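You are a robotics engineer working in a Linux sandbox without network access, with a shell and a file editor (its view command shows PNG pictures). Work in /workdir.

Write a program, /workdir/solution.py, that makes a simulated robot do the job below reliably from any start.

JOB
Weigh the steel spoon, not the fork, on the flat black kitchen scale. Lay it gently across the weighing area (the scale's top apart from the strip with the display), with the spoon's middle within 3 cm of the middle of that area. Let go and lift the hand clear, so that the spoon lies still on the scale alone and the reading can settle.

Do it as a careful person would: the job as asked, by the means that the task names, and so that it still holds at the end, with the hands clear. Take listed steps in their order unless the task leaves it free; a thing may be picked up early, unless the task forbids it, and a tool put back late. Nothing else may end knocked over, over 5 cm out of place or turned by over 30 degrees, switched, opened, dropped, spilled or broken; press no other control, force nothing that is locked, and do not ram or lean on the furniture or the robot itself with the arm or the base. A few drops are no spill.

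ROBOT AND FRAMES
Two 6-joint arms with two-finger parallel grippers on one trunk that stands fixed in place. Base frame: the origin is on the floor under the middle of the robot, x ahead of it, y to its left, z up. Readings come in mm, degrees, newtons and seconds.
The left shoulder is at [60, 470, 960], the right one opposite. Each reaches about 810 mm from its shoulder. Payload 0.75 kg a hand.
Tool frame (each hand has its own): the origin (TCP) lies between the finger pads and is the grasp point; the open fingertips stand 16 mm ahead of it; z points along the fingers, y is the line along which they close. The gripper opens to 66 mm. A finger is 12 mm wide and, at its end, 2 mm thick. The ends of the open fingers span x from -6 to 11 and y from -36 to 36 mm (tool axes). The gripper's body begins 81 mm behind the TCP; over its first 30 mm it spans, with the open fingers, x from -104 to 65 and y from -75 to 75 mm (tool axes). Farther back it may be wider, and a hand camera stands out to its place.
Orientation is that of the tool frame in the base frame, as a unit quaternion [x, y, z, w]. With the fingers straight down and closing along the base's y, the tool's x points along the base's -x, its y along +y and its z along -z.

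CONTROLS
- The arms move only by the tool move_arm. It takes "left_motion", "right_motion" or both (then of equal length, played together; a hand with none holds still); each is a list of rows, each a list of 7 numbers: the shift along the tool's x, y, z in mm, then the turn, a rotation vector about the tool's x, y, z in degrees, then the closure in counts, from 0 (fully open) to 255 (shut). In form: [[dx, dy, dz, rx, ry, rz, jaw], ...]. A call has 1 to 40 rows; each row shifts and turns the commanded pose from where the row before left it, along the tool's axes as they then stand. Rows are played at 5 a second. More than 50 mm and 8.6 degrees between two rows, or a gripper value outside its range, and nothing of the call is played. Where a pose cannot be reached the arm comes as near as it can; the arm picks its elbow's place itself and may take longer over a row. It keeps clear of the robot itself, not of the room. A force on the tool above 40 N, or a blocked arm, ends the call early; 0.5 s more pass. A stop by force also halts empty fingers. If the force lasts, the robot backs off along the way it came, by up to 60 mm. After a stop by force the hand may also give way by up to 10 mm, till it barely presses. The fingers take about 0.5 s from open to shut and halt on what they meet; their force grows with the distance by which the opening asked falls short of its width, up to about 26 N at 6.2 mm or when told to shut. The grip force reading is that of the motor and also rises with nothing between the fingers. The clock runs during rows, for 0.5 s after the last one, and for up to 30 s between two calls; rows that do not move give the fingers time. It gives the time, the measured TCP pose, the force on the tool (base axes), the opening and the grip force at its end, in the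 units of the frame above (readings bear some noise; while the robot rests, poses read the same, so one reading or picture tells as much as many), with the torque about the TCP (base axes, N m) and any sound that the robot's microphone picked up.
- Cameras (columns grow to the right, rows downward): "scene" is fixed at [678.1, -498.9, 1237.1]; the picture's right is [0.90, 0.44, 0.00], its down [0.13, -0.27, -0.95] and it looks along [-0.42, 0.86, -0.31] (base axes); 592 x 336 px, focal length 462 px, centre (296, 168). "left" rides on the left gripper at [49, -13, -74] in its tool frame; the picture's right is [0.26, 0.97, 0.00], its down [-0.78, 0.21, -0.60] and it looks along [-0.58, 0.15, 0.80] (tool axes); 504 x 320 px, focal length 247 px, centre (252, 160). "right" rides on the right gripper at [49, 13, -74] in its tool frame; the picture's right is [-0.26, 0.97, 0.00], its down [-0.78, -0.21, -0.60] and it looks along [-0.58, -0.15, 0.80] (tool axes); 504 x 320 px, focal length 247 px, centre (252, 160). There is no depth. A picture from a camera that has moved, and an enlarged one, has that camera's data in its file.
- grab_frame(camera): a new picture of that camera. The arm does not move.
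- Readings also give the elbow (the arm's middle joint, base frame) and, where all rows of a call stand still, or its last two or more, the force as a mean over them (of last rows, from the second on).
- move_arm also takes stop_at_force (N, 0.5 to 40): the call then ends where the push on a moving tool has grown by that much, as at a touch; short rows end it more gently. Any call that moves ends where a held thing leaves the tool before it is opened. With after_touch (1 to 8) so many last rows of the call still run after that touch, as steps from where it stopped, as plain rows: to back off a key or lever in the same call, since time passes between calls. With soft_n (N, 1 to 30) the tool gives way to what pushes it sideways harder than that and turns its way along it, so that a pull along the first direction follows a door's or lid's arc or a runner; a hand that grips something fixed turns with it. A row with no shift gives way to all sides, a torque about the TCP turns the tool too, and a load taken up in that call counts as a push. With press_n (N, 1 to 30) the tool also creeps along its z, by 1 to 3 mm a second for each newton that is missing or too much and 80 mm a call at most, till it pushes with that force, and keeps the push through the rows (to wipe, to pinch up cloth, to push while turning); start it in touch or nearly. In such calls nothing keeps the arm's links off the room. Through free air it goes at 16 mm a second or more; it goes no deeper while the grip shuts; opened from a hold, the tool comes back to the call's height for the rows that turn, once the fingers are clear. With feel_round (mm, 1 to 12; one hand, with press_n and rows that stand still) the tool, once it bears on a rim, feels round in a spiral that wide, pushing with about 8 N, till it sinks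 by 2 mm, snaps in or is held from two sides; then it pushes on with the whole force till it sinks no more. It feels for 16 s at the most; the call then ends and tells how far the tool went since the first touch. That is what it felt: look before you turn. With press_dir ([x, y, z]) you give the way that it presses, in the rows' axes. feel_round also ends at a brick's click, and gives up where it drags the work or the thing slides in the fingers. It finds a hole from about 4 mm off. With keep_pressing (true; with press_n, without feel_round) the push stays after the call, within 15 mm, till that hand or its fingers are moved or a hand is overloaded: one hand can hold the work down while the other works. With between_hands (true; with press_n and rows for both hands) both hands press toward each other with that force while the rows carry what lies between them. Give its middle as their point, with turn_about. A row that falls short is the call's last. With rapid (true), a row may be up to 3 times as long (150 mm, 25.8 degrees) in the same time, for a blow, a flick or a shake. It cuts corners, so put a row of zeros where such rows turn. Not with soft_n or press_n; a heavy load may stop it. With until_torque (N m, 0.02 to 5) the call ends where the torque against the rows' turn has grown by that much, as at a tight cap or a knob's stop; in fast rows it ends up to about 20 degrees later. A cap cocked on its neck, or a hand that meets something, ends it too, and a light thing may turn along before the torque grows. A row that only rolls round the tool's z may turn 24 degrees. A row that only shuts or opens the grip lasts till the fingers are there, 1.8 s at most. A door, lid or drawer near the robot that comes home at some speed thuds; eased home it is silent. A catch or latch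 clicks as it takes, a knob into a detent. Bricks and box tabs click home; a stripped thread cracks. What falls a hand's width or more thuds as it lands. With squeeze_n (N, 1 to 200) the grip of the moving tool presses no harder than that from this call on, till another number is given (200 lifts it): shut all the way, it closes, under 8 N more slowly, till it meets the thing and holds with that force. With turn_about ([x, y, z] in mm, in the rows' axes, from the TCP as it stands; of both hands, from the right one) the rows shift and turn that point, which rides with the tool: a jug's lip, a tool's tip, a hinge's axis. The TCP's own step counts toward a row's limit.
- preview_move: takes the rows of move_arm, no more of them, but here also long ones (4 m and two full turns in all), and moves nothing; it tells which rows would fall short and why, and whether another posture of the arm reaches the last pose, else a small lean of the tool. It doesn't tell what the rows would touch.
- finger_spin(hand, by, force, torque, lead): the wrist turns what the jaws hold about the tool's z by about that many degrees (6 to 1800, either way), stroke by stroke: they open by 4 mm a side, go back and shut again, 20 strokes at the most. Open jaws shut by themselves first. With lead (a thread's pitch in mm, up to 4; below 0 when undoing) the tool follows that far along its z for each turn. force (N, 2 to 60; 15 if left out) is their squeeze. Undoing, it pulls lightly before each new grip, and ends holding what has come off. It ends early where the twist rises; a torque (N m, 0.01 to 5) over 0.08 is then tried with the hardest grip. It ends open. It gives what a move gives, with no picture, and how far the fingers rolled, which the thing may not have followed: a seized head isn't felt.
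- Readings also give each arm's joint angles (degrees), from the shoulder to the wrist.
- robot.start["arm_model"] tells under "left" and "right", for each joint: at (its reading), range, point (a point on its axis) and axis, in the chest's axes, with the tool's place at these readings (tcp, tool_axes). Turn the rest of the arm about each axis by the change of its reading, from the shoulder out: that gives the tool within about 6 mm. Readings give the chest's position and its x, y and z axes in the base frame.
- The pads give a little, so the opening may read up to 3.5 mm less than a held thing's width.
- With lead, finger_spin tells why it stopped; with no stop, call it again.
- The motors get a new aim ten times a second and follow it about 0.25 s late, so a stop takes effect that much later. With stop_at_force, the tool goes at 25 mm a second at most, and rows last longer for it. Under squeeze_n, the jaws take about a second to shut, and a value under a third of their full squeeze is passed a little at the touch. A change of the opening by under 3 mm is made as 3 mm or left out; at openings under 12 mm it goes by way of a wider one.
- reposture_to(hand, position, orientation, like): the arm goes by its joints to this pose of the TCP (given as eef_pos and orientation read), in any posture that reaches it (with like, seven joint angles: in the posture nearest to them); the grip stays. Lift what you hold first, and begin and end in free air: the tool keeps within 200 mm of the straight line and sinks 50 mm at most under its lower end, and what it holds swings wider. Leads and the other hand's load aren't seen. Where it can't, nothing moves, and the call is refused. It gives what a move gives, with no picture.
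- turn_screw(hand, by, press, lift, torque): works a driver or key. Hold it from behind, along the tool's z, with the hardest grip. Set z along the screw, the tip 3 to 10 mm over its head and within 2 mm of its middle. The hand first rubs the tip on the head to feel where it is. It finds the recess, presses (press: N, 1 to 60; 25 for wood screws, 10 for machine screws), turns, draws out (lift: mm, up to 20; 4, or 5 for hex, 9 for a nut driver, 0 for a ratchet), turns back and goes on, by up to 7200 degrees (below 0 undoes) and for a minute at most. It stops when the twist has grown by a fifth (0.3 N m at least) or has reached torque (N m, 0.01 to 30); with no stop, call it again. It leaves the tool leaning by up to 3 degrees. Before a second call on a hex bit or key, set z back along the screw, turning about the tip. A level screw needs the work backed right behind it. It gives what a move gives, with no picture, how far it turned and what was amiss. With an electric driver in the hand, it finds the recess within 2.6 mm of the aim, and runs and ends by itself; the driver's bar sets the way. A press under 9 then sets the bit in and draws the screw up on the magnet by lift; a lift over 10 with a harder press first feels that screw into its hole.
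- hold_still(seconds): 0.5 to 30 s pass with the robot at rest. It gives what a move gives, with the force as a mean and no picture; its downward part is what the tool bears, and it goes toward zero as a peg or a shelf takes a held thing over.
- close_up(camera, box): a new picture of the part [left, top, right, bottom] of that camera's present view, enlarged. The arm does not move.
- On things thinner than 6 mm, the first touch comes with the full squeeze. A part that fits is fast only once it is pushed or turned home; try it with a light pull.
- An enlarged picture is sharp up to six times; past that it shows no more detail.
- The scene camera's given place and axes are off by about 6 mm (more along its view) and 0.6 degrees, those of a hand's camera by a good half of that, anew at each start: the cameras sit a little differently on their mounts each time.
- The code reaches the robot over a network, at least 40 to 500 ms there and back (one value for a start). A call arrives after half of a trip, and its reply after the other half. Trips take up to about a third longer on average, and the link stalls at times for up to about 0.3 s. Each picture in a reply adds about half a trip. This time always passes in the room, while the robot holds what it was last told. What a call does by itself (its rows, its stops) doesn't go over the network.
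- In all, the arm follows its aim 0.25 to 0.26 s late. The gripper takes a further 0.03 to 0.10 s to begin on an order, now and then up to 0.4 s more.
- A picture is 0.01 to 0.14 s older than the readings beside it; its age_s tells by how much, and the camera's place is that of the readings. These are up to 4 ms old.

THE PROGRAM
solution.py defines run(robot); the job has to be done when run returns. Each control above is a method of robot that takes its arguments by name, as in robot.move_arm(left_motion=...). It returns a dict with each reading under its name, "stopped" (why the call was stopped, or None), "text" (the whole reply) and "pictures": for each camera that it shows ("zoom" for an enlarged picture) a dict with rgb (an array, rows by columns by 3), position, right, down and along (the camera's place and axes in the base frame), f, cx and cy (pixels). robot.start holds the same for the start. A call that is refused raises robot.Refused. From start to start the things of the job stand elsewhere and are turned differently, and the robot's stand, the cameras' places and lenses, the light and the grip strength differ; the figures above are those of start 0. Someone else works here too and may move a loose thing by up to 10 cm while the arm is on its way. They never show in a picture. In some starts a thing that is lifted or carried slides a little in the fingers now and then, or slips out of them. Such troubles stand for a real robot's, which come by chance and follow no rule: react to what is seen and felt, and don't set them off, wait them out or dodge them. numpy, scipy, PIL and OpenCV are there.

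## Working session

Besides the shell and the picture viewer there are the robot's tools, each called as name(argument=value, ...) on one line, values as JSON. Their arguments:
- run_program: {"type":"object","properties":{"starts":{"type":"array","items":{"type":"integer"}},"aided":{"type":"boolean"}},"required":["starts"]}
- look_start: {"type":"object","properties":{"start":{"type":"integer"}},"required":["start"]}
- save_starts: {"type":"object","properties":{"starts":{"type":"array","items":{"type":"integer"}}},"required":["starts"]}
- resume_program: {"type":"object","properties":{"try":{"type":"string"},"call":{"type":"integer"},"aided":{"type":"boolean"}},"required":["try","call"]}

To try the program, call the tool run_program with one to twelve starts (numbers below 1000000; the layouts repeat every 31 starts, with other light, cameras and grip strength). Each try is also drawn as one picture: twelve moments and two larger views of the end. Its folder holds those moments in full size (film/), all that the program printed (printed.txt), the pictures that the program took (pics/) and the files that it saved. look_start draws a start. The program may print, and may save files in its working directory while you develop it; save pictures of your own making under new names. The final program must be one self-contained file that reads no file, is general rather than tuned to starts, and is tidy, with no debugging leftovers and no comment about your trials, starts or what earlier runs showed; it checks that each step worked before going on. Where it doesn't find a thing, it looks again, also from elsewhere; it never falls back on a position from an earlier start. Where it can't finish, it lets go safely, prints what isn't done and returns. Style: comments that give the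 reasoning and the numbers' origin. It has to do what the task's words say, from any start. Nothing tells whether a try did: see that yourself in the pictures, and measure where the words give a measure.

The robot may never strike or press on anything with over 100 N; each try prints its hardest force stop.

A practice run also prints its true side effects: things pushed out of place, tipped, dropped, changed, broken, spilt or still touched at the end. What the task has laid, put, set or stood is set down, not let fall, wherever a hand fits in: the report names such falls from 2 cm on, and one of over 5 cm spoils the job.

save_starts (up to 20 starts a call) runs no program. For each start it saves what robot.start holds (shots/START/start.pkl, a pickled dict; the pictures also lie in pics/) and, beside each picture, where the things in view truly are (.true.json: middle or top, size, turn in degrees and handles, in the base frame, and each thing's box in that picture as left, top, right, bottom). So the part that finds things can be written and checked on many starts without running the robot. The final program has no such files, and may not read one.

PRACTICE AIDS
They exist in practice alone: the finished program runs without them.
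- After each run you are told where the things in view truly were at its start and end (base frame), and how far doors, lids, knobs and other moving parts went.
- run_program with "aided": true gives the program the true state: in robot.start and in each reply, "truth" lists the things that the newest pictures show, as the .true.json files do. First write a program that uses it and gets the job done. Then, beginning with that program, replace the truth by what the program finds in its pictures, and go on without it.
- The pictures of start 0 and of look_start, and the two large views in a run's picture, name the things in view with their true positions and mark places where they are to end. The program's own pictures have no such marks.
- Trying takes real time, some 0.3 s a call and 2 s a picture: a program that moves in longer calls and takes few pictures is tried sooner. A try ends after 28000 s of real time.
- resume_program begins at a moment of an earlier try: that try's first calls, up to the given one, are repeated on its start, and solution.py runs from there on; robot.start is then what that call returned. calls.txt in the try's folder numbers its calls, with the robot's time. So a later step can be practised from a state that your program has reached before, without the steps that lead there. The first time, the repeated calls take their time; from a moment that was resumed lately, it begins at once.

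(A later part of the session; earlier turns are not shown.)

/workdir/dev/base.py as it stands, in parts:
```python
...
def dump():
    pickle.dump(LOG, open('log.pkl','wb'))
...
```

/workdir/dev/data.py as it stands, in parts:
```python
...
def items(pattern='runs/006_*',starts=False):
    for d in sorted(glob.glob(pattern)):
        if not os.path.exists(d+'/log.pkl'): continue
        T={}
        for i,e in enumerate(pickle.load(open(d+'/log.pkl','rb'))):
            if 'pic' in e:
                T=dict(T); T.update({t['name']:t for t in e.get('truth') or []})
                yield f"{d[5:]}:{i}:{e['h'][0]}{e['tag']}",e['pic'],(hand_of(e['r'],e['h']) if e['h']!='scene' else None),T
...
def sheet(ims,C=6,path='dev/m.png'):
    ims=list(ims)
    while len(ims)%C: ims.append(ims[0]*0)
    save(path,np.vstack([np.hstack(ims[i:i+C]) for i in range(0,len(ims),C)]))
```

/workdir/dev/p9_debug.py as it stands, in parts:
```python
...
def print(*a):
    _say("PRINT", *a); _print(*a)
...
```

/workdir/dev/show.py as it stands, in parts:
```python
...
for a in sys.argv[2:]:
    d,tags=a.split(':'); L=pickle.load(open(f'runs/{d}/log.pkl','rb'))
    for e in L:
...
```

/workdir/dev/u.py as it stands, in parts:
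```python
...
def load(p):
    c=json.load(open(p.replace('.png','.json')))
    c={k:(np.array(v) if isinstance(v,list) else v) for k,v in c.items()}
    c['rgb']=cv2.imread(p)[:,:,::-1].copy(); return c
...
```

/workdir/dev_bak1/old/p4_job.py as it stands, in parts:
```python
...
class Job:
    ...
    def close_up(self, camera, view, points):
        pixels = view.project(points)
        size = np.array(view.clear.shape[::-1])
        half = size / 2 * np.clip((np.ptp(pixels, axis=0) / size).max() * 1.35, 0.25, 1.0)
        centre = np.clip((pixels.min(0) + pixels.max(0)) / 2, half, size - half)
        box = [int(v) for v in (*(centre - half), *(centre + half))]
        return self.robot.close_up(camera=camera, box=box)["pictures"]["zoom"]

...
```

```bash
cd /workdir; grep -v " rows=\|move err" runs/010_start7/trace.txt | cut -c1-150 | grep -v "picture\|\[\]$"; echo; grep -B6 -A2 "held thing" runs/010_start7/trace.txt | grep -v PRINT | cut -c1-170
```

```text
search scale f=247 [<[376.9 166.5 916. ] yaw -1.2 tilt [-0.2 -0.2] sl 0.0 sup [97 97 94 94] seen [100 100 100 100] d 0.85>]
search scale f=797 [<[383.  168.8 912.7] yaw -1.4 tilt [-0.8  1.2] sl -0.0 sup [97 97 94 94] seen [100 100 100 100] d 2.67>]
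search spoon f=247 [<[422.7 -81.3 897.4] yaw -90.0 tilt [1.1 1.8] sl -1.4 sup [85 87 97 86] seen [100 100 100 100] d 0.51>, <[563.3 -47.8 899.3] yaw -
search spoon f=636 [<[418.3 -79.9 892. ] yaw -89.7 tilt [1.4 0.7] sl -1.9 sup [87 98 97 90] seen [100 100 100 100] d 1.33>, <[ 443.9 -100.1  895.9] ya
NOTE plan <left flip 0.0 lean [35.  4.] spot None yaw -91>
PRINT Setback: the spoon is no longer where it was seen.
NOTE let go [423.4 -65.7 954.8] 66.1
search scale f=247 [<[384.4 166.8 913.7] yaw -0.2 tilt [-0.5  0.2] sl -0.0 sup [97 97 94 94] seen [100 100 100 100] d 1.41>]
search scale f=544 [<[386.6 167.8 912.7] yaw -0.3 tilt [-1.1  1.3] sl -0.0 sup [97 97 94 94] seen [100 100 100 100] d 3.06>]
search spoon f=247 [<[512.6 -81.8 898.1] yaw -82.8 tilt [2.1 1.4] sl -0.4 sup [98 98 58 78] seen [100 100  28  80] d 0.51>]
search spoon f=247 [<[520.6 -67.4 892.4] yaw -84.5 tilt [1.  2.6] sl -0.6 sup [94 96 93 93] seen [100 100 100 100] d 0.37>]
search spoon f=247 [<[511.6 -70.8 895.8] yaw -87.0 tilt [ 2.  -0.2] sl -1.0 sup [98 98 86 97] seen [100 100 100 100] d 1.37>]
search spoon f=336 [<[511.8 -72.2 895.7] yaw -86.9 tilt [ 2.8 -0.1] sl -0.4 sup [98 98 90 97] seen [100 100 100 100] d 1.87>]
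search fork f=247 [<[568.8 -44.  900.2] yaw -94.7 tilt [-0.5  1.7] sl 0.3 sup [97 94 92 97] seen [ 75  65 100 100] d 0.80>]
search fork f=247 [<[564.8 -45.  905.1] yaw -91.0 tilt [1.8 2.2] sl -0.7 sup [94 98 97 97] seen [100 100 100 100] d 0.86>]
search fork f=435 [<[563.9 -46.1 906.1] yaw -91.3 tilt [2.  2.3] sl -0.1 sup [98 98 92 92] seen [100 100 100 100] d 1.53>]
NOTE plan <right flip 180.0 lean [20. -4.] spot [384.1 -30.6 895.7] yaw -87>
search spoon f=247 [<[510.5 -65.3 895.8] yaw -88.3 tilt [ 2.8 -0.7] sl 0.0 sup [98 98 97 86] seen [100 100 100 100] d 0.78>]
NOTE plan <right flip 180.0 lean [20. -4.] spot [384.1 -30.6 895.7] yaw -87>
search spoon f=247 [<[508.  -64.2 893.5] yaw -87.9 tilt [ 3.7 -0.8] sl -0.5 sup [91 86 93 90] seen [100  58  32  20] d 1.60>]
NOTE touch True [510.2 -73.5 917.3] [91.8 20.3 -4.6] [912.]
PRINT Setback: the right arm was stopped: stopped in row 9 (right hand): the held thing left the tool; the commanded pose is now the measured one.
NOTE let go [508.9 -72.6 955.2] 0.0
search scale f=247 [<[387.  169.8 913.9] yaw 0.3 tilt [-0.5  0.6] sl -0.0 sup [97 97 94 94] seen [100 100 100 100] d 1.39>]
search scale f=462 [<[389.5 170.7 913.5] yaw 0.1 tilt [-0.9  1.8] sl -0.0 sup [97 97 94 94] seen [100 100 100 100] d 2.56>]
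search spoon f=247 [<[505.1 -65.9 894.8] yaw -82.4 tilt [0.1 2.5] sl 0.0 sup [80 98 90 93] seen [100 100 100 100] d 0.78>]
search spoon f=431 [<[505.4 -65.9 895.8] yaw -82.5 tilt [0.1 3. ] sl -0.1 sup [94 98 97 93] seen [100 100 100 100] d 1.36>]
search fork f=247 [<[566.7 -47.  904.3] yaw -90.8 tilt [1.7 2.6] sl -0.7 sup [98 98 92 97] seen [100 100 100 100] d 1.13>]
search fork f=354 [<[568.  -48.  904.8] yaw -90.7 tilt [2.3 3.5] sl -0.3 sup [98 98 92 97] seen [100 100 100 100] d 1.61>]
NOTE plan <right flip 180.0 lean [20. -4.] spot [387.3 -33.1 895.8] yaw -82>
search spoon f=247 [<[496.3 -54.1 896.8] yaw -84.1 tilt [1.9 0.1] sl -0.6 sup [98 96 97 82] seen [100 100 100 100] d 0.76>]
NOTE plan <right flip 180.0 lean [20. -4.] spot [387.3 -33.1 895.8] yaw -82>
search spoon f=247 [<[493.5 -54.4 895. ] yaw -83.8 tilt [ 3.1 -0.3] sl -0.6 sup [94 97 91 88] seen [100  51  24  16] d 1.64>]
NOTE touch True [494.4 -64.8 917.3] [96.1 20.2 -4.8] [912.]
NOTE lifted [492.8 -64.  955.9] 11.3 17.3
PRINT Setback: the right arm was stopped: stopped in row 4 (right hand): the held thing left the tool; the commanded pose is now the measured one.
NOTE let go [462.  -58.5 953.9] 0.0
search scale f=247 [<[384.3 166.2 913.6] yaw -0.2 tilt [-0.3  0.2] sl -0.0 sup [97 97 94 94] seen [100 100 100 100] d 1.43>]
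search scale f=536 [<[386.3 167.1 912.6] yaw -0.1 tilt [-0.8  1.2] sl -0.0 sup [97 97 94 94] seen [100 100 100 100] d 3.06>]
search spoon f=247 [<[483.  -44.2 898.7] yaw -81.8 tilt [0.1 0.3] sl -0.4 sup [91 90 97 97] seen [ 13  11 100 100] d 0.62>]
search spoon f=247 [<[481.  -50.6 895.6] yaw -80.4 tilt [2.2 0.2] sl -0.9 sup [98 98 93 90] seen [100 100 100 100] d 1.24>]
search spoon f=344 [<[480.9 -51.8 895.9] yaw -80.3 tilt [2.8 0.2] sl -0.4 sup [98 98 97 93] seen [100 100 100 100] d 1.73>]
NOTE plan <left flip 0.0 lean [35.  8.] spot None yaw -90>
search spoon f=247 [<[485.  -62.5 900. ] yaw -81.1 tilt [-0.   1.4] sl 1.2 sup [97 97 71 97] seen [ 55  53 100 100] d 1.32>]
NOTE plan <left flip 0.0 lean [35. 12.] spot None yaw -90>
search spoon f=247 [<[486.7 -59.9 899.4] yaw -80.9 tilt [-1.   3.1] sl 0.4 sup [91 96 86 88] seen [ 41  41 100  16] d 2.01>]
NOTE touch True [486.8 -71.9 916.7] [-80.8  35.6  12. ] [912.]
PRINT Setback: the left arm was stopped: stopped in row 9 (left hand): the held thing left the tool; the commanded pose is now the measured one.
NOTE let go [487.1 -70.  955.6] 0.0
search scale f=247 [<[384.2 166.8 913.7] yaw -0.2 tilt [-0.5  0.2] sl -0.0 sup [97 97 94 94] seen [100 100 100 100] d 1.40>]
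search scale f=541 [<[386.5 167.7 912.7] yaw -0.2 tilt [-1.1  1.3] sl -0.0 sup [97 97 94 94] seen [100 100 100 100] d 3.03>]
search spoon f=247 [<[488.5 -50.8 897.9] yaw -93.4 tilt [-0.2  2.5] sl 0.9 sup [98 98 61 63] seen [100 100  92  32] d 0.59>, <[550.7 -39.7 899.2] yaw 
search spoon f=247 [<[487.3 -36.1 899.7] yaw -93.5 tilt [1.3 0.1] sl -0.8 sup [98 98 92 97] seen [100 100  28  88] d 0.48>]
search spoon f=247 [<[490.5 -38.2 895.9] yaw -94.3 tilt [1.6 0. ] sl -1.3 sup [98 98 97 97] seen [100 100 100 100] d 0.87>, <[503.9 143.9 900. ] yaw -
search spoon f=405 [<[489.8 -39.4 893.7] yaw -94.1 tilt [ 2.5 -0.6] sl -0.8 sup [98 98 90 97] seen [100 100 100 100] d 1.44>]
search fork f=247 [<[564.2 -41.6 902.8] yaw -91.8 tilt [1.6 1.9] sl -0.5 sup [98 98 93 94] seen [84 88 40 45] d 0.66>]
search fork f=247 [<[565.3 -46.9 903.6] yaw -90.8 tilt [1.6 2. ] sl -0.6 sup [98 98 88 92] seen [100 100 100 100] d 1.19>]
search fork f=340 [<[565.5 -47.5 904.1] yaw -90.9 tilt [1.9 2.3] sl -0.2 sup [98 98 92 92] seen [100 100 100 100] d 1.65>]
NOTE plan <left flip 0.0 lean [35. 12.] spot None yaw -90>
PRINT Setback: the spoon is no longer where it was seen.
NOTE let go [492.6 -24.8 953. ] 66.1
search scale f=247 [<[384.2 166.4 913.7] yaw -0.3 tilt [-0.4  0.2] sl -0.0 sup [97 97 94 94] seen [100 100 100 100] d 1.42>]
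search scale f=536 [<[386.1 167.4 912.4] yaw -0.3 tilt [-0.9  1.2] sl -0.0 sup [97 97 94 94] seen [100 100 100 100] d 3.05>]
search spoon f=247 [<[487.6 -50.1 898.5] yaw -93.0 tilt [-0.1  2.3] sl 0.6 sup [98 98 62 63] seen [100 100  96  32] d 0.60>]
search spoon f=247 [<[494.7 -37.2 899.2] yaw -95.3 tilt [0.  0.6] sl -0.2 sup [93 90 97 97] seen [ 18  11 100 100] d 0.61>]
search spoon f=247 [<[490.  -45.1 895.8] yaw -93.4 tilt [1.8 0.2] sl -1.1 sup [98 98 86 90] seen [100 100 100 100] d 1.15>]
search spoon f=353 [<[489.9 -47.1 894.6] yaw -93.1 tilt [ 2.7 -0.1] sl -0.6 sup [98 98 86 97] seen [100 100 100 100] d 1.65>]
search fork f=247 [<[565.9 -46.9 904.1] yaw -90.8 tilt [1.6 2.4] sl -0.7 sup [98 98 97 92] seen [100 100 100 100] d 1.17>]
search fork f=344 [<[565.6 -47.2 904.5] yaw -91.0 tilt [1.8 2.4] sl -0.1 sup [98 98 92 92] seen [100 100 100 100] d 1.64>]
NOTE plan <right flip 180.0 lean [20. -4.] spot [403.7 -26.2 894.6] yaw -73>
search spoon f=247 [<[491.  -38.5 896.4] yaw -95.0 tilt [ 3.  -0.8] sl 0.1 sup [91 76 97 97] seen [100 100 100 100] d 0.76>]
NOTE plan <right flip 180.0 lean [20. -4.] spot [403.7 -26.2 894.6] yaw -73>
search spoon f=247 [<[488.4 -36.9 893.5] yaw -94.4 tilt [ 3.7 -1.3] sl -0.5 sup [94 97 92 88] seen [100  51  28  16] d 1.62>]
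NOTE touch True [489.4 -45.6 917.7] [85.4 20.8 -4.8] [912.]
PRINT Setback: the right arm was stopped: stopped in row 8 (right hand): the held thing left the tool; the commanded pose is now the measured one.
NOTE let go [487.8 -46.4 953.5] 0.0
search scale f=247 [<[378.5 166.9 915.6] yaw -1.1 tilt [-0.4  0.1] sl 0.0 sup [97 97 94 94] seen [100 100 100 100] d 0.87>]
search scale f=777 [<[384.3 168.7 913.1] yaw -1.2 tilt [-0.8  1.5] sl -0.0 sup [97 97 94 94] seen [100 100 100 100] d 2.69>]
search spoon f=247 [<[497.7 -33.9 899.2] yaw -94.0 tilt [-0.1  0.7] sl -0.2 sup [93 92 97 97] seen [ 20  16 100 100] d 0.61>]
search spoon f=247 [<[497.  -36.2 898.2] yaw -92.1 tilt [1.6 0.9] sl -0.9 sup [98 98 97 93] seen [100 100 100 100] d 0.79>]
search spoon f=578 [<[494.9 -39.7 896. ] yaw -91.7 tilt [2.6 0.2] sl -0.6 sup [98 98 97 97] seen [100 100 100 100] d 1.88>]
search fork f=247 [<[573.8 -42.9 902. ] yaw -89.2 tilt [2.2 2.3] sl -1.1 sup [96 98 88 97] seen [100 100 100 100] d 0.54>]
search fork f=683 [<[570.2 -46.6 910.9] yaw -90.3 tilt [2.7 3.3] sl 0.1 sup [98 98 97 97] seen [100 100 100 100] d 1.51>]
NOTE plan <right flip 180.0 lean [20. -4.] spot [400.5 -24.8 896. ] yaw -72>
search spoon f=247 [<[492.9 -35.2 896.3] yaw -93.6 tilt [ 2.7 -1. ] sl -0.0 sup [76 82 97 97] seen [100 100 100 100] d 0.79>]
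NOTE plan <right flip 180.0 lean [25.  0.] spot [400.5 -24.8 896. ] yaw -72>
search spoon f=247 [<[491.2 -33.8 895.6] yaw -93.4 tilt [ 3.5 -1.2] sl -0.4 sup [85 86 81 88] seen [100  79  28  16] d 1.60>]
NOTE touch True [492.3 -44.2 917.4] [86.6 26.  -1.2] [912.]
NOTE lifted [491.4 -44.5 958. ] 11.3 17.4
NOTE touch True [404.8 -33.2 916.5] [108.4  25.5  -0.4] [917.4]
NOTE let go [404.8 -33.2 916.5] 11.3
search scale f=247 [<[378.8 167.6 915.7] yaw -1.1 tilt [-0.5  0.2] sl 0.0 sup [97 97 94 94] seen [100 100 100 100] d 0.86>]
search scale f=782 [<[382.7 170.1 913.1] yaw -1.4 tilt [-1.2  1.1] sl -0.0 sup [97 97 94 94] seen [100 100 100 100] d 2.68>]
search spoon f=247 [<[311.4  24.1 899.4] yaw -79.2 tilt [-0.7 -0.6] sl 0.5 sup [74 65 65 94] seen [74 88  0 40] d 0.89>]
search spoon f=247 [<[411.5 -37.8 893.2] yaw -70.7 tilt [0.4 2.2] sl 0.1 sup [98 98 93 97] seen [100 100 100 100] d 0.85>]
search spoon f=438 [<[412.9 -37.6 894.8] yaw -70.5 tilt [0.1 3.1] sl -0.2 sup [98 98 93 97] seen [100 100 100 100] d 1.50>]
NOTE plan <left flip 0.0 lean [25.  0.] spot None yaw -91>
search spoon f=247 [<[413.1 -40.8 897.2] yaw -70.9 tilt [-0.3  2.2] sl 0.4 sup [96 96 86 97] seen [ 41  39 100 100] d 2.02>]
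NOTE plan <left flip 0.0 lean [25.  0.] spot None yaw -91>
search spoon f=247 [<[414.  -40.7 897. ] yaw -70.8 tilt [-0.9  2.6] sl 0.2 sup [96 96 90 83] seen [ 46  44 100  32] d 2.00>]
NOTE touch True [418.4 -51.1 912.8] [-70.7  26.    0.6] [912.]
NOTE lifted [419.2 -51.7 951.9] 9.9 12.8
search scale f=247 [<[389.8 159.8 918.3] yaw -0.7 tilt [-1.9  3.3] sl -0.0 sup [97 96 65 94] seen [ 82  64   0 100] d 1.05>]
NOTE touch True [491.9 148.9 935.7] [-90.7  24.8  -0.4] [930.8]
NOTE let go [491.9 148.9 935.7] 9.6
search scale f=247 [<[375.2 164.  919.2] yaw -1.7 tilt [-0.2 -0.1] sl 0.0 sup [97 97 94 94] seen [100 100 100 100] d 0.84>]
search scale f=962 [<[379.3 163.5 915.8] yaw -1.7 tilt [-0.3  0.7] sl -0.0 sup [97 97 94 94] seen [100 100 100 100] d 3.24>]
search spoon f=247 [<[479.4 163.7 904.8] yaw -91.0 tilt [-0.2 -1. ] sl -0.1 sup [98 98 97 97] seen [100 100 100 100] d 0.63>]
search spoon f=782 [<[491.7 164.3 909.7] yaw -91.3 tilt [-0.3  1.8] sl -0.1 sup [98 98 97 97] seen [100 100 100 100] d 1.94>]
PRINT Done: the spoon lies on the scale, 5 mm from the middle of the weighing area.

  #33 t=64.7 r rows=2 p=[509.8, -75.8, 923.6] F=[22.9, 14.8, 4.7] o=30.2 g=0.1 
  #34 t=65.8 r rows=2 p=[509.9, -75.8, 923.6] F=[19.7, 15.0, 6.2] o=30.2 g=0.4 
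  #35 t=66.9 r rows=2 p=[509.9, -75.8, 923.6] F=[20.6, 13.7, 7.3] o=30.2 g=0.4 
  #36 t=67.9 r rows=2 p=[509.7, -75.9, 923.8] F=[4.0, 1.5, -1.6] o=29.9 g=0.0 
NOTE touch True [510.2 -73.5 917.3] [91.8 20.3 -4.6] [912.]
  #37 t=70.2 r rows=7 p=[509.6, -75.9, 924.3] F=[18.5, 12.1, 2.1] o=11.3 g=22.8 
  #38 t=73.4 r rows=9 p=[508.6, -75.0, 961.8] F=[0.0, 0.5, -0.4] o=0.0 g=17.4 stopped in row 9 (right hand): the held thing left the tool; the commanded pose is now the m
NOTE let go [508.9 -72.6 955.2] 0.0
  #39 t=75.6 r rows=6 p=[508.5, -75.4, 961.7] F=[-6.1, -5.4, -2.7] o=29.9 g=0.2 
--
NOTE touch True [494.4 -64.8 917.3] [96.1 20.2 -4.8] [912.]
  #66 t=121.8 r rows=7 p=[493.1, -67.5, 925.7] F=[-11.8, -8.6, -0.8] o=11.3 g=23.0 
  #67 t=124.3 r rows=9 p=[492.6, -66.5, 962.5] F=[-23.3, -17.7, -7.6] o=11.3 g=22.6 
    move err [-1.6  0.8 -3.3] at [492.8 -64.  955.9] [96.3 20.2 -3.9] lead 0.15
NOTE lifted [492.8 -64.  955.9] 11.3 17.3
  #68 picture zoom
  #69 t=126.4 r rows=6 p=[461.9, -60.9, 960.5] F=[-12.8, -10.0, -5.5] o=0.0 g=18.0 stopped in row 4 (right hand): the held thing left the tool; the commanded pose is now 
NOTE let go [462.  -58.5 953.9] 0.0
  #70 t=129.1 r rows=6 p=[462.1, -60.8, 961.0] F=[-10.4, -8.2, -3.8] o=29.9 g=0.1 
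--
  #94 t=174.4 l rows=2 p=[484.4, -67.6, 921.9] F=[22.9, -27.3, 1.3] o=29.9 g=0.0 
  #95 t=175.4 l rows=2 p=[484.7, -67.9, 921.9] F=[22.3, -25.1, 2.3] o=30.2 g=0.2 
  #96 t=176.5 l rows=2 p=[485.0, -68.2, 922.2] F=[17.3, -19.9, 2.4] o=29.9 g=0.0 
  #97 t=177.6 l rows=2 p=[485.0, -68.1, 922.3] F=[9.8, -12.9, -2.2] o=29.9 g=0.1 
NOTE touch True [486.8 -71.9 916.7] [-80.8  35.6  12. ] [912.]
  #98 t=180.1 l rows=7 p=[484.6, -67.5, 921.4] F=[20.7, -23.1, 0.6] o=9.3 g=23.0 
  #99 t=183.1 l rows=9 p=[485.3, -66.3, 961.2] F=[14.4, -17.0, 6.0] o=0.0 g=17.8 stopped in row 9 (left hand): the held thing left the tool; the commanded pose is now the
NOTE let go [487.1 -70.  955.6] 0.0
  #100 t=185.0 l rows=6 p=[485.0, -66.5, 961.1] F=[2.1, -3.7, 0.2] o=30.2 g=0.1 
--
  #150 t=281.4 r rows=2 p=[488.7, -47.8, 924.0] F=[20.5, 16.7, 5.1] o=30.2 g=0.6 
  #151 t=282.5 r rows=2 p=[488.7, -47.8, 924.1] F=[17.8, 15.4, 5.5] o=30.2 g=0.1 
  #152 t=283.6 r rows=2 p=[488.8, -47.9, 924.1] F=[17.3, 14.6, 7.3] o=30.2 g=0.6 
  #153 t=284.7 r rows=2 p=[488.6, -48.0, 924.2] F=[4.1, 2.7, -1.5] o=29.9 g=0.0 
NOTE touch True [489.4 -45.6 917.7] [85.4 20.8 -4.8] [912.]
  #154 t=287.5 r rows=7 p=[488.4, -47.9, 924.4] F=[3.3, 3.0, -0.2] o=11.3 g=22.9 
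  #155 t=290.2 r rows=9 p=[487.2, -48.7, 960.1] F=[-0.4, -0.3, -0.4] o=0.0 g=18.1 stopped in row 8 (right hand): the held thing left the tool; the commanded pose is now t
NOTE let go [487.8 -46.4 953.5] 0.0
  #156 t=293.0 r rows=6 p=[487.1, -48.8, 960.0] F=[-3.9, -2.3, -1.8] o=29.9 g=0.0 
```

View /workdir/runs/010_start7/film.png

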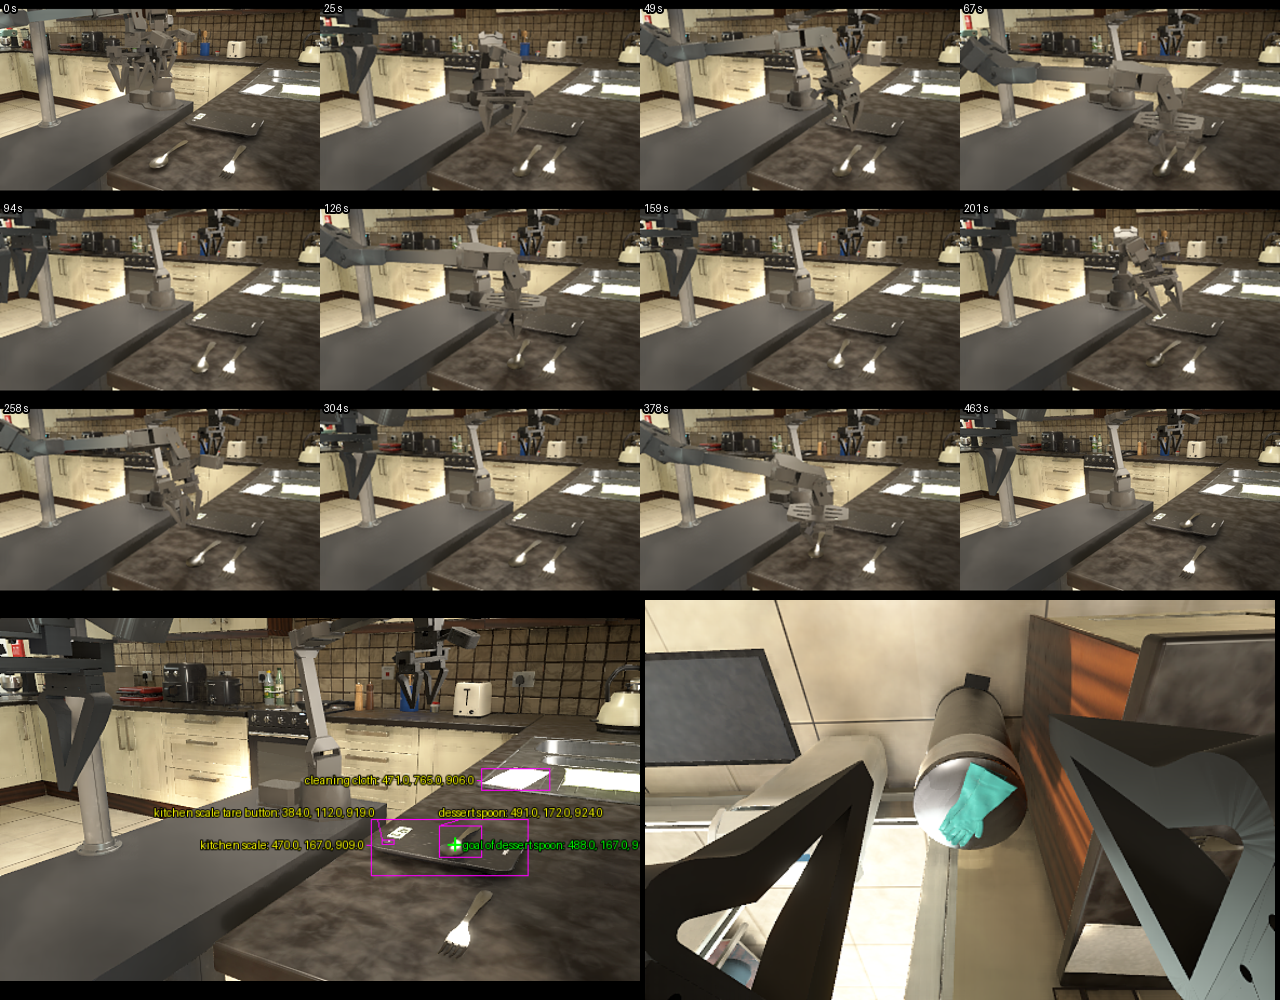

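```bash
cd /workdir; grep -h -A1 "NOTE lifted" runs/010_start*/trace.txt | cut -c1-100; python3 - <<'E'
import sys; sys.path.insert(0,'dev')
from data import *
ims=[]
for d in ['010_start7','010_start21','010_start23','010_start29']:
    for e in pickle.load(open(f'runs/{d}/log.pkl','rb')):
        if e['h']=='scene':
            im=(255*(e['pic']['rgb']/255.)**0.8).astype(np.uint8); im=cv2.resize(im,(592,336)); cv2.putText(im,d+' '+e['tag'],(2,12),0,0.45,(255,255,0)); ims.append(im)
sheet(ims,3)
E
```

```text
NOTE lifted [ 435.7 -162.6  950.9] 10.5 11.3
  #54 picture zoom
--
NOTE lifted [468.2 -73.9 954.2] 10.5 14.7
  #110 picture zoom
--
NOTE lifted [565.9 -78.4 949.9] 11.2 13.2
  #32 picture zoom
--
NOTE lifted [467.2 -58.9 954.2] 10.2 16.0
  #97 picture zoom
--
NOTE lifted [484.6 -45.  957.7] 10.8 17.4
  #44 picture zoom
--
NOTE lifted [343.1  30.4 951.9] 10.5 12.1
  #93 picture zoom
--
NOTE lifted [492.8 -64.  955.9] 11.3 17.3
  #68 picture zoom
--
NOTE lifted [491.4 -44.5 958. ] 11.3 17.4
  #192 picture zoom
--
NOTE lifted [419.2 -51.7 951.9] 9.9 12.8
  #244 picture zoom
```

View /workdir/dev/m.png

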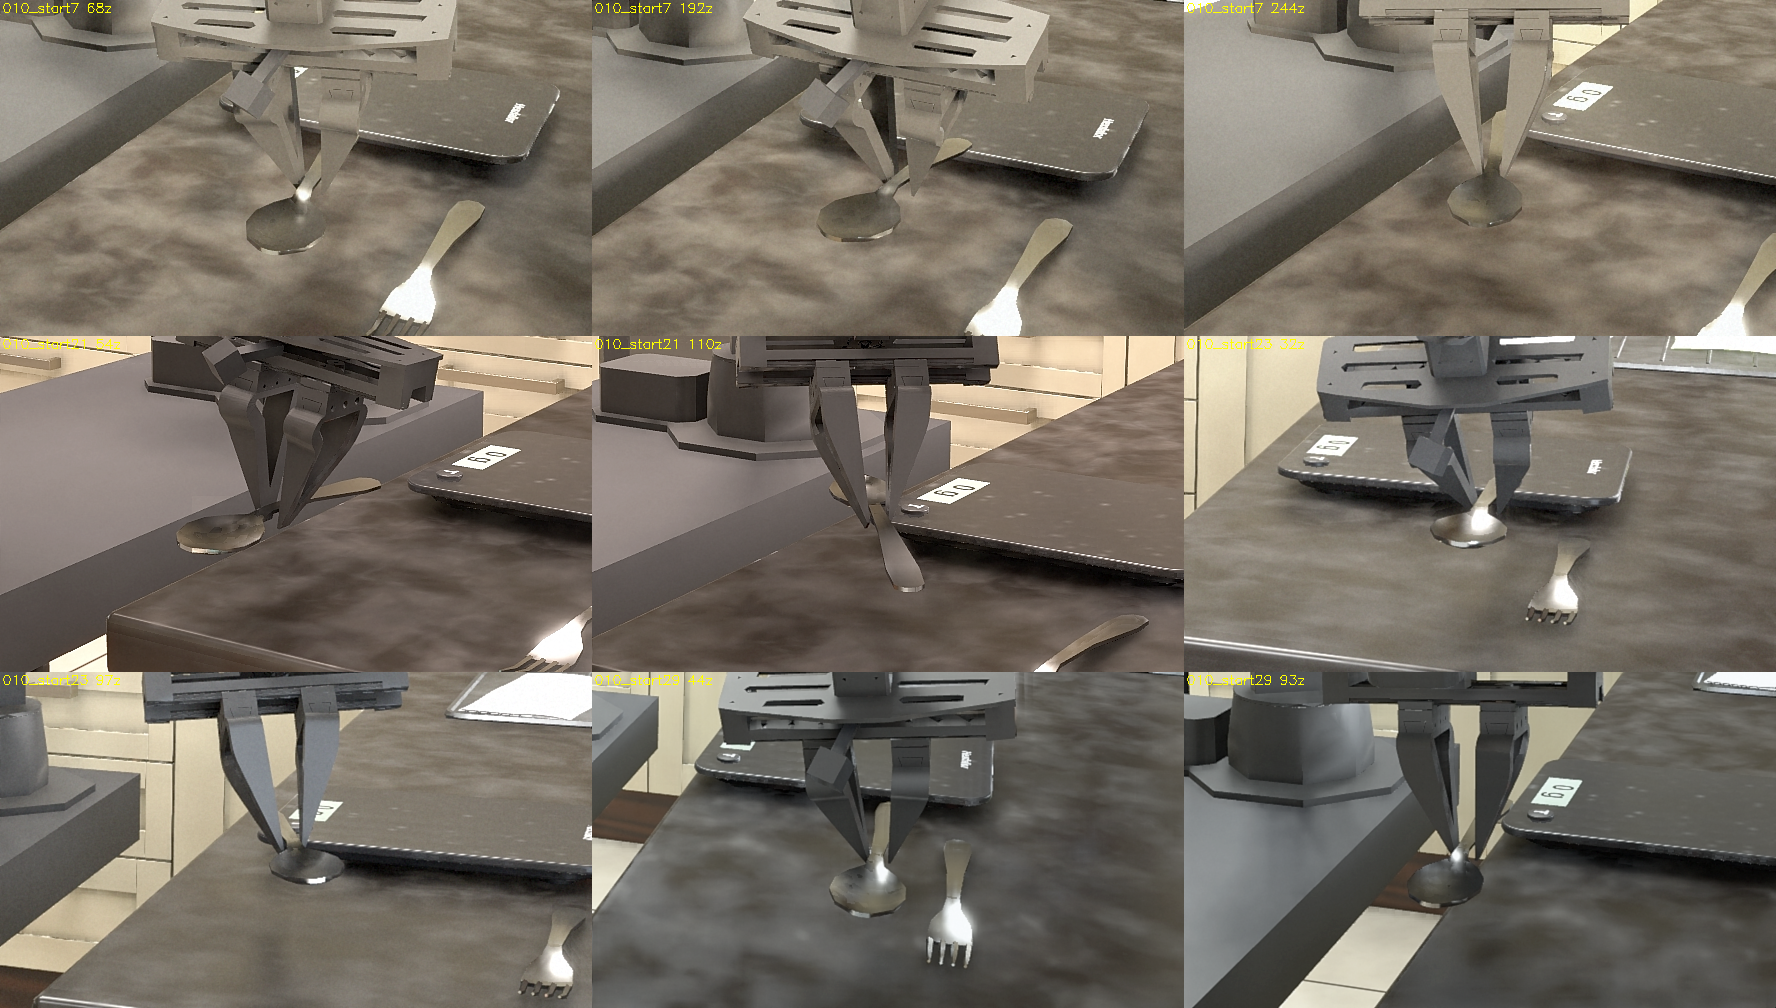

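```bash
cd /workdir; f(){ grep -B14 -A2 "NOTE touch" runs/$1/trace.txt | grep -v "search\|NOTE plan\|picture\|PRINT" | cut -c1-130 | sed -n "$2"; }; f 010_start7 1,14p; echo; f 010_start7 62,130p
```

```text
  #27 t=58.2 r rows=8 p=[509.8, -81.0, 941.0] F=[-22.5, -17.0, -5.3] o=29.9 g=0.0 
  #28 t=59.2 r rows=2 p=[510.6, -77.9, 943.7] F=[-23.0, -17.3, -5.1] o=29.9 g=0.2 
    move err [ 0.1 -0.3 -0.9] at [511.  -75.5 937.1] [91.6 19.8 -3.9] lead 0.20
  #30 t=61.5 r rows=6 p=[510.2, -76.0, 929.5] F=[20.8, 15.6, 3.0] o=29.9 g=0.0 
    move err [2.3 0.6 1.9] at [510.6 -73.6 922.9] [91.7 20.1 -4.2] lead 0.91
  #31 t=62.6 r rows=2 p=[510.5, -75.6, 928.9] F=[19.8, 13.9, 2.1] o=29.9 g=0.0 
  #32 t=63.6 r rows=2 p=[509.6, -75.9, 924.2] F=[21.1, 15.1, 2.3] o=29.9 g=0.1 
  #33 t=64.7 r rows=2 p=[509.8, -75.8, 923.6] F=[22.9, 14.8, 4.7] o=30.2 g=0.1 
  #34 t=65.8 r rows=2 p=[509.9, -75.8, 923.6] F=[19.7, 15.0, 6.2] o=30.2 g=0.4 
  #35 t=66.9 r rows=2 p=[509.9, -75.8, 923.6] F=[20.6, 13.7, 7.3] o=30.2 g=0.4 
  #36 t=67.9 r rows=2 p=[509.7, -75.9, 923.8] F=[4.0, 1.5, -1.6] o=29.9 g=0.0 
NOTE touch True [510.2 -73.5 917.3] [91.8 20.3 -4.6] [912.]
  #37 t=70.2 r rows=7 p=[509.6, -75.9, 924.3] F=[18.5, 12.1, 2.1] o=11.3 g=22.8 
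  #38 t=73.4 r rows=9 p=[508.6, -75.0, 961.8] F=[0.0, 0.5, -0.4] o=0.0 g=17.4 stopped in row 9 (right hand): the held thing left t

  #155 t=290.2 r rows=9 p=[487.2, -48.7, 960.1] F=[-0.4, -0.3, -0.4] o=0.0 g=18.1 stopped in row 8 (right hand): the held thing le
--
  #179 t=339.0 r rows=5 p=[491.8, -47.5, 928.0] F=[23.0, 17.7, 2.3] o=29.9 g=0.1 
    move err [ 1.5 -0.8  0.7] at [492.  -44.5 921.7] [86.4 25.1 -0.4] lead 0.96
  #180 t=340.1 r rows=2 p=[491.0, -47.8, 927.2] F=[7.5, 6.4, -3.1] o=29.9 g=0.0 
  #181 t=341.2 r rows=2 p=[490.7, -47.9, 927.4] F=[1.1, 1.5, -3.5] o=29.9 g=0.0 
  #182 t=342.4 r rows=2 p=[491.3, -47.6, 927.9] F=[11.4, 9.2, 0.7] o=29.9 g=0.1 
  #183 t=343.5 r rows=2 p=[492.5, -46.8, 927.9] F=[16.5, 11.9, 3.3] o=29.9 g=0.0 
  #184 t=344.6 r rows=2 p=[492.9, -46.4, 927.6] F=[14.6, 11.1, 2.7] o=29.9 g=0.1 
  #185 t=345.6 r rows=2 p=[492.1, -46.6, 924.4] F=[15.3, 11.8, 3.2] o=29.9 g=0.0 
  #186 t=346.7 r rows=2 p=[492.0, -46.9, 923.6] F=[20.7, 13.5, 6.7] o=30.2 g=0.2 
  #187 t=347.8 r rows=2 p=[492.1, -47.0, 923.6] F=[18.2, 13.6, 8.6] o=30.2 g=0.5 
  #188 t=348.9 r rows=2 p=[492.3, -47.1, 923.6] F=[16.5, 12.6, 10.4] o=30.4 g=0.6 
  #189 t=350.0 r rows=2 p=[492.0, -47.3, 923.7] F=[1.6, 0.2, 0.1] o=30.2 g=0.3 
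NOTE touch True [492.3 -44.2 917.4] [86.6 26.  -1.2] [912.]
  #190 t=352.2 r rows=7 p=[491.6, -47.1, 923.6] F=[11.1, 8.4, 3.2] o=11.3 g=23.2 
  #191 t=354.5 r rows=8 p=[491.2, -47.5, 964.3] F=[-22.9, -18.8, -6.7] o=11.3 g=22.8 
--
  #197 t=362.9 r rows=2 p=[402.7, -37.3, 929.4] F=[-11.6, -9.4, -2.3] o=11.3 g=23.2 
    move err [-1.9 -0.2 -3.4] at [401.7 -34.5 923.1] [108.6  24.9   0.4] lead 0.27
  #198 t=364.0 r rows=2 p=[402.8, -37.3, 929.3] F=[-5.1, -5.6, 1.3] o=11.3 g=23.2 
  #199 t=365.1 r rows=2 p=[403.5, -37.0, 929.3] F=[-0.2, 0.1, 4.3] o=11.3 g=22.7 
  #200 t=366.2 r rows=2 p=[403.7, -37.0, 928.4] F=[-2.6, -3.0, 4.2] o=11.3 g=23.1 
  #201 t=367.2 r rows=2 p=[404.7, -36.6, 928.0] F=[3.5, 3.7, 5.5] o=11.3 g=23.3 
  #202 t=368.4 r rows=2 p=[404.6, -36.4, 926.8] F=[2.8, 3.4, 5.3] o=11.3 g=23.3 
  #203 t=369.4 r rows=2 p=[404.9, -36.6, 925.6] F=[4.4, 1.8, 5.8] o=11.3 g=23.1 
  #204 t=370.5 r rows=2 p=[404.4, -36.9, 924.2] F=[4.2, 3.0, 6.0] o=11.3 g=23.2 
  #205 t=371.6 r rows=2 p=[404.6, -36.8, 923.0] F=[4.9, 3.8, 8.6] o=11.3 g=22.7 
  #206 t=372.7 r rows=2 p=[404.7, -36.7, 923.0] F=[4.4, 3.3, 9.3] o=11.3 g=22.6 
  #207 t=373.8 r rows=2 p=[405.5, -36.4, 922.8] F=[6.1, 4.5, 10.8] o=11.3 g=22.3 
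  #208 t=374.8 r rows=2 p=[405.7, -36.1, 922.8] F=[9.3, 6.1, 13.2] o=11.3 g=23.5 
  #209 t=375.9 r rows=2 p=[405.7, -36.1, 922.8] F=[-0.2, -0.1, 7.6] o=11.3 g=23.2 
NOTE touch True [404.8 -33.2 916.5] [108.4  25.5  -0.4] [917.4]
NOTE let go [404.8 -33.2 916.5] 11.3
  #210 t=378.0 r rows=6 p=[402.9, -37.0, 922.9] F=[3.3, 1.6, 13.1] o=28.4 g=0.1 
--
  #228 t=409.1 l rows=5 p=[417.0, -48.3, 936.2] F=[3.4, -4.4, 5.8] o=29.9 g=0.1 
    move err [ 0.7 -1.   8.9] at [418.  -51.1 929.9] [-70.5  25.5   0.2] lead 0.00
  #229 t=410.1 l rows=2 p=[417.3, -48.8, 934.7] F=[3.3, -3.9, 7.0] o=29.9 g=0.1 
  #230 t=411.2 l rows=2 p=[417.2, -48.5, 930.9] F=[-1.0, 3.3, 4.3] o=29.9 g=0.0 
  #231 t=412.3 l rows=2 p=[417.2, -48.5, 928.2] F=[3.0, -3.5, 6.6] o=29.9 g=0.1 
  #232 t=413.3 l rows=2 p=[416.5, -48.0, 925.0] F=[0.0, 0.4, 3.7] o=29.9 g=0.1 
  #233 t=414.4 l rows=2 p=[417.1, -48.3, 923.5] F=[3.0, -4.5, 6.7] o=29.9 g=0.1 
  #234 t=415.5 l rows=2 p=[416.6, -47.8, 920.4] F=[4.6, -5.2, 5.7] o=29.9 g=0.0 
  #235 t=416.6 l rows=2 p=[417.2, -48.4, 919.1] F=[5.8, -7.5, 10.1] o=29.9 g=0.1 
  #236 t=417.7 l rows=2 p=[417.4, -48.5, 919.0] F=[10.2, -11.4, 14.3] o=29.9 g=0.1 
  #237 t=418.8 l rows=2 p=[417.4, -48.4, 919.0] F=[10.2, -11.8, 16.0] o=29.9 g=0.1 
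  #238 t=419.8 l rows=2 p=[417.4, -48.3, 919.0] F=[9.1, -10.3, 15.8] o=29.9 g=0.0 
  #239 t=420.9 l rows=2 p=[417.3, -48.2, 919.1] F=[-12.7, 17.4, 2.1] o=29.9 g=0.0 
NOTE touch True [418.4 -51.1 912.8] [-70.7  26.    0.6] [912.]
  #240 t=423.2 l rows=7 p=[412.7, -50.9, 919.0] F=[-15.2, 17.8, 1.4] o=9.9 g=22.2 
  #241 t=425.7 l rows=9 p=[419.3, -45.0, 947.4] F=[-14.4, 18.8, -3.6] o=9.9 g=22.2 
--
  #248 t=437.1 l rows=7 p=[467.5, 201.2, 962.2] F=[17.5, -8.8, -1.6] o=9.9 g=22.6 
    move err [0.  0.2 1.1] at [467.5 198.2 955.9] [-91.4  25.4   0.2] lead 0.93
  #250 t=439.3 l rows=6 p=[492.9, 154.4, 961.8] F=[-18.8, 10.2, -5.2] o=9.6 g=21.9 
    move err [-0.9  2.9 -0.4] at [492.8 151.5 955.4] [-90.5  24.8  -0.4] lead 0.02
  #251 t=441.2 l rows=6 p=[495.8, 151.2, 951.4] F=[3.5, -1.5, 6.2] o=9.6 g=21.6 
  #252 t=442.4 l rows=3 p=[493.3, 151.0, 942.1] F=[0.5, 0.1, 2.2] o=9.6 g=22.0 
  #253 t=443.5 l rows=2 p=[491.0, 152.7, 942.0] F=[-15.3, 8.8, -4.7] o=9.6 g=21.6 
    move err [-2.8  1.2 -4.2] at [490.9 149.8 935.6] [-90.7  24.6  -0.8] lead 0.46
  #254 t=444.6 l rows=2 p=[491.2, 152.5, 942.3] F=[-13.3, 7.9, -2.2] o=9.6 g=21.7 
  #255 t=445.7 l rows=2 p=[491.5, 152.4, 942.4] F=[-2.4, 1.3, 2.8] o=9.6 g=22.1 
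  #256 t=446.7 l rows=2 p=[492.0, 151.9, 942.2] F=[2.2, -1.3, 5.3] o=9.6 g=22.1 
  #257 t=447.8 l rows=2 p=[492.0, 151.8, 942.1] F=[-9.1, 5.4, -1.2] o=9.6 g=21.5 
NOTE touch True [491.9 148.9 935.7] [-90.7  24.8  -0.4] [930.8]
NOTE let go [491.9 148.9 935.7] 9.6
  #258 t=450.1 l rows=6 p=[492.1, 151.6, 942.2] F=[-7.1, 5.0, -0.4] o=30.4 g=0.0 
```

```bash
cd /workdir; sed -n 34,41p runs/010_start7/calls.txt | cut -c1-200; cat > solution.py <<'E'
import numpy as np, pickle
from scipy.spatial.transform import Rotation as R
def run(robot):
    h='right'; r=robot.start; L=[]
    def snap(r):
        z=robot.close_up(camera=h,box=[150,40,354,170]); 
        c=robot.close_up(camera='scene',box=[250,190,350,247])
        t=[t for t in z.get('truth',[]) if 'spoon' in t['name']]
        print(r['t'],r[h+'_eef_pos'],r[h+'_opening'],r[h+'_grip_force'],r['stopped'],[(x.get('middle'),x.get('turn', x.get('turn_deg'))) for x in t])
        L.append((z['pictures']['zoom'],c['pictures']['zoom'],{k:v for k,v in r.items() if k!='pictures'}))
    snap(r)
    for i in range(8):
        A=R.from_quat(r[h+'_orientation']).as_matrix()
        r=robot.move_arm(right_motion=[[*(A.T@[0,0,8.]),0,0,0,255],[0]*6+[255]])
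        snap(r)
    pickle.dump(L,open('x.pkl','wb'))
E
python3 - <<'E'
import pickle,numpy as np
r=pickle.load(open('/workdir/shots/7/start.pkl','rb')); c=r['pictures']['scene']
d=np.array([510,-74,925.])-c['position']; z=d@c['along']; print(c['cx']+c['f']*(d@c['right'])/z,c['cy']+c['f']*(d@c['down'])/z)
E
```

```text
34 65.8 s move_arm
35 66.9 s move_arm
36 67.9 s move_arm
37 70.2 s move_arm
38 73.4 s move_arm
39 75.6 s move_arm
40 77.1 s move_arm
41 80.7 s move_arm
384.6256755327019 266.42871408056413
```

```bash
cd /workdir; sed -i 's/box=\[250,190,350,247\]/box=[335,230,435,287]/' solution.py
```

```text
(no output)
```

resume_program(try="010_start7", call=37, aided=true)

```text
start 7: the program ran to its end; ended at 84 s after 26 calls; force stops 0; side effects: dessert spoon was let fall 3 cm into its place; picture: runs/011_start7/film.png
truly, at the start (base frame, mm): dessert spoon middle [412.0, -97.0, 906.0], turned -90.0 degrees; kitchen scale pan top [488.0, 167.0, 918.0], turned -90.0 degrees; kitchen scale tare button middle [384.0, 112.0, 919.0], slid to -0.0 (shut 0.0, open 2.0); kitchen scale middle [470.0, 167.0, 909.0], turned -90.0 degrees; fork middle [560.0, -53.0, 906.0], turned -90.0 degrees
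truly, at the end (base frame, mm): dessert spoon middle [495.0, -68.0, 906.0], turned -77.0 degrees; kitchen scale pan top [488.0, 167.0, 918.0], turned -90.0 degrees; fork middle [560.0, -53.0, 906.0], turned -90.0 degrees; kitchen scale tare button middle [384.0, 112.0, 919.0], slid to -0.0 (shut 0.0, open 2.0); kitchen scale middle [470.0, 167.0, 909.0], turned -90.0 degrees; tea towel middle [816.0, -66.0, 901.0], its own corners [[756.0, 112.0, 901.0], [732.0, -228.0, 901.0], [736.0, -230.0, 902.0], [761.0, 108.0, 903.0]], 55% lying open; cleaning cloth middle [471.0, 765.0, 906.0], its own corners [[443.0, 892.0, 904.0], [408.0, 656.0, 904.0], [411.0, 655.0, 906.0], [445.0, 888.0, 906.0]], 56% lying open
truly, parts that move: kitchen scale tare button slides from 0 (shut) to 2 (open) mm: -0 at the start, -0 to -0 on the way, -0 at the end
70.2 [509.7, -75.7, 924.4] 11.3 22.8 None [(None, None)]
71.8 [507.6, -76.6, 926.1] 11.3 23.1 None [(None, None)]
73.4 [506.9, -76.7, 931.8] 11.3 23.3 None [(None, None)]
75.0 [507.5, -75.9, 941.5] 11.3 23.2 None [(None, None)]
76.5 [506.4, -76.9, 946.5] 11.3 23.0 None [(None, None)]
78.2 [506.6, -76.7, 955.3] 11.3 23.0 None [(None, None)]
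80.3 [506.9, -76.5, 965.7] 0.0 18.5 stopped in row 2 (right hand): the held thing left the tool; the commanded pose is now the measured one [(None, None)]
81.9 [506.1, -76.6, 973.9] 0.0 18.4 None [(None, None)]
83.5 [506.1, -76.8, 985.4] 0.0 18.0 None [(None, None)]
```

```bash
cd /workdir; python3 - <<'E'
import sys; sys.path.insert(0,'dev')
from data import *
L=pickle.load(open('runs/011_start7/x.pkl','rb'))
ims=[]
for i in (0,2,4,5,6):
    for k in (0,1):
        ims.append(cv2.resize((255*(L[i][k]['rgb']/255.)**0.8).astype(np.uint8),(504,320))); cv2.putText(ims[-1],str(i),(2,12),0,0.45,(255,255,0))
sheet(ims,4)
E
```

```text
(no output)
```

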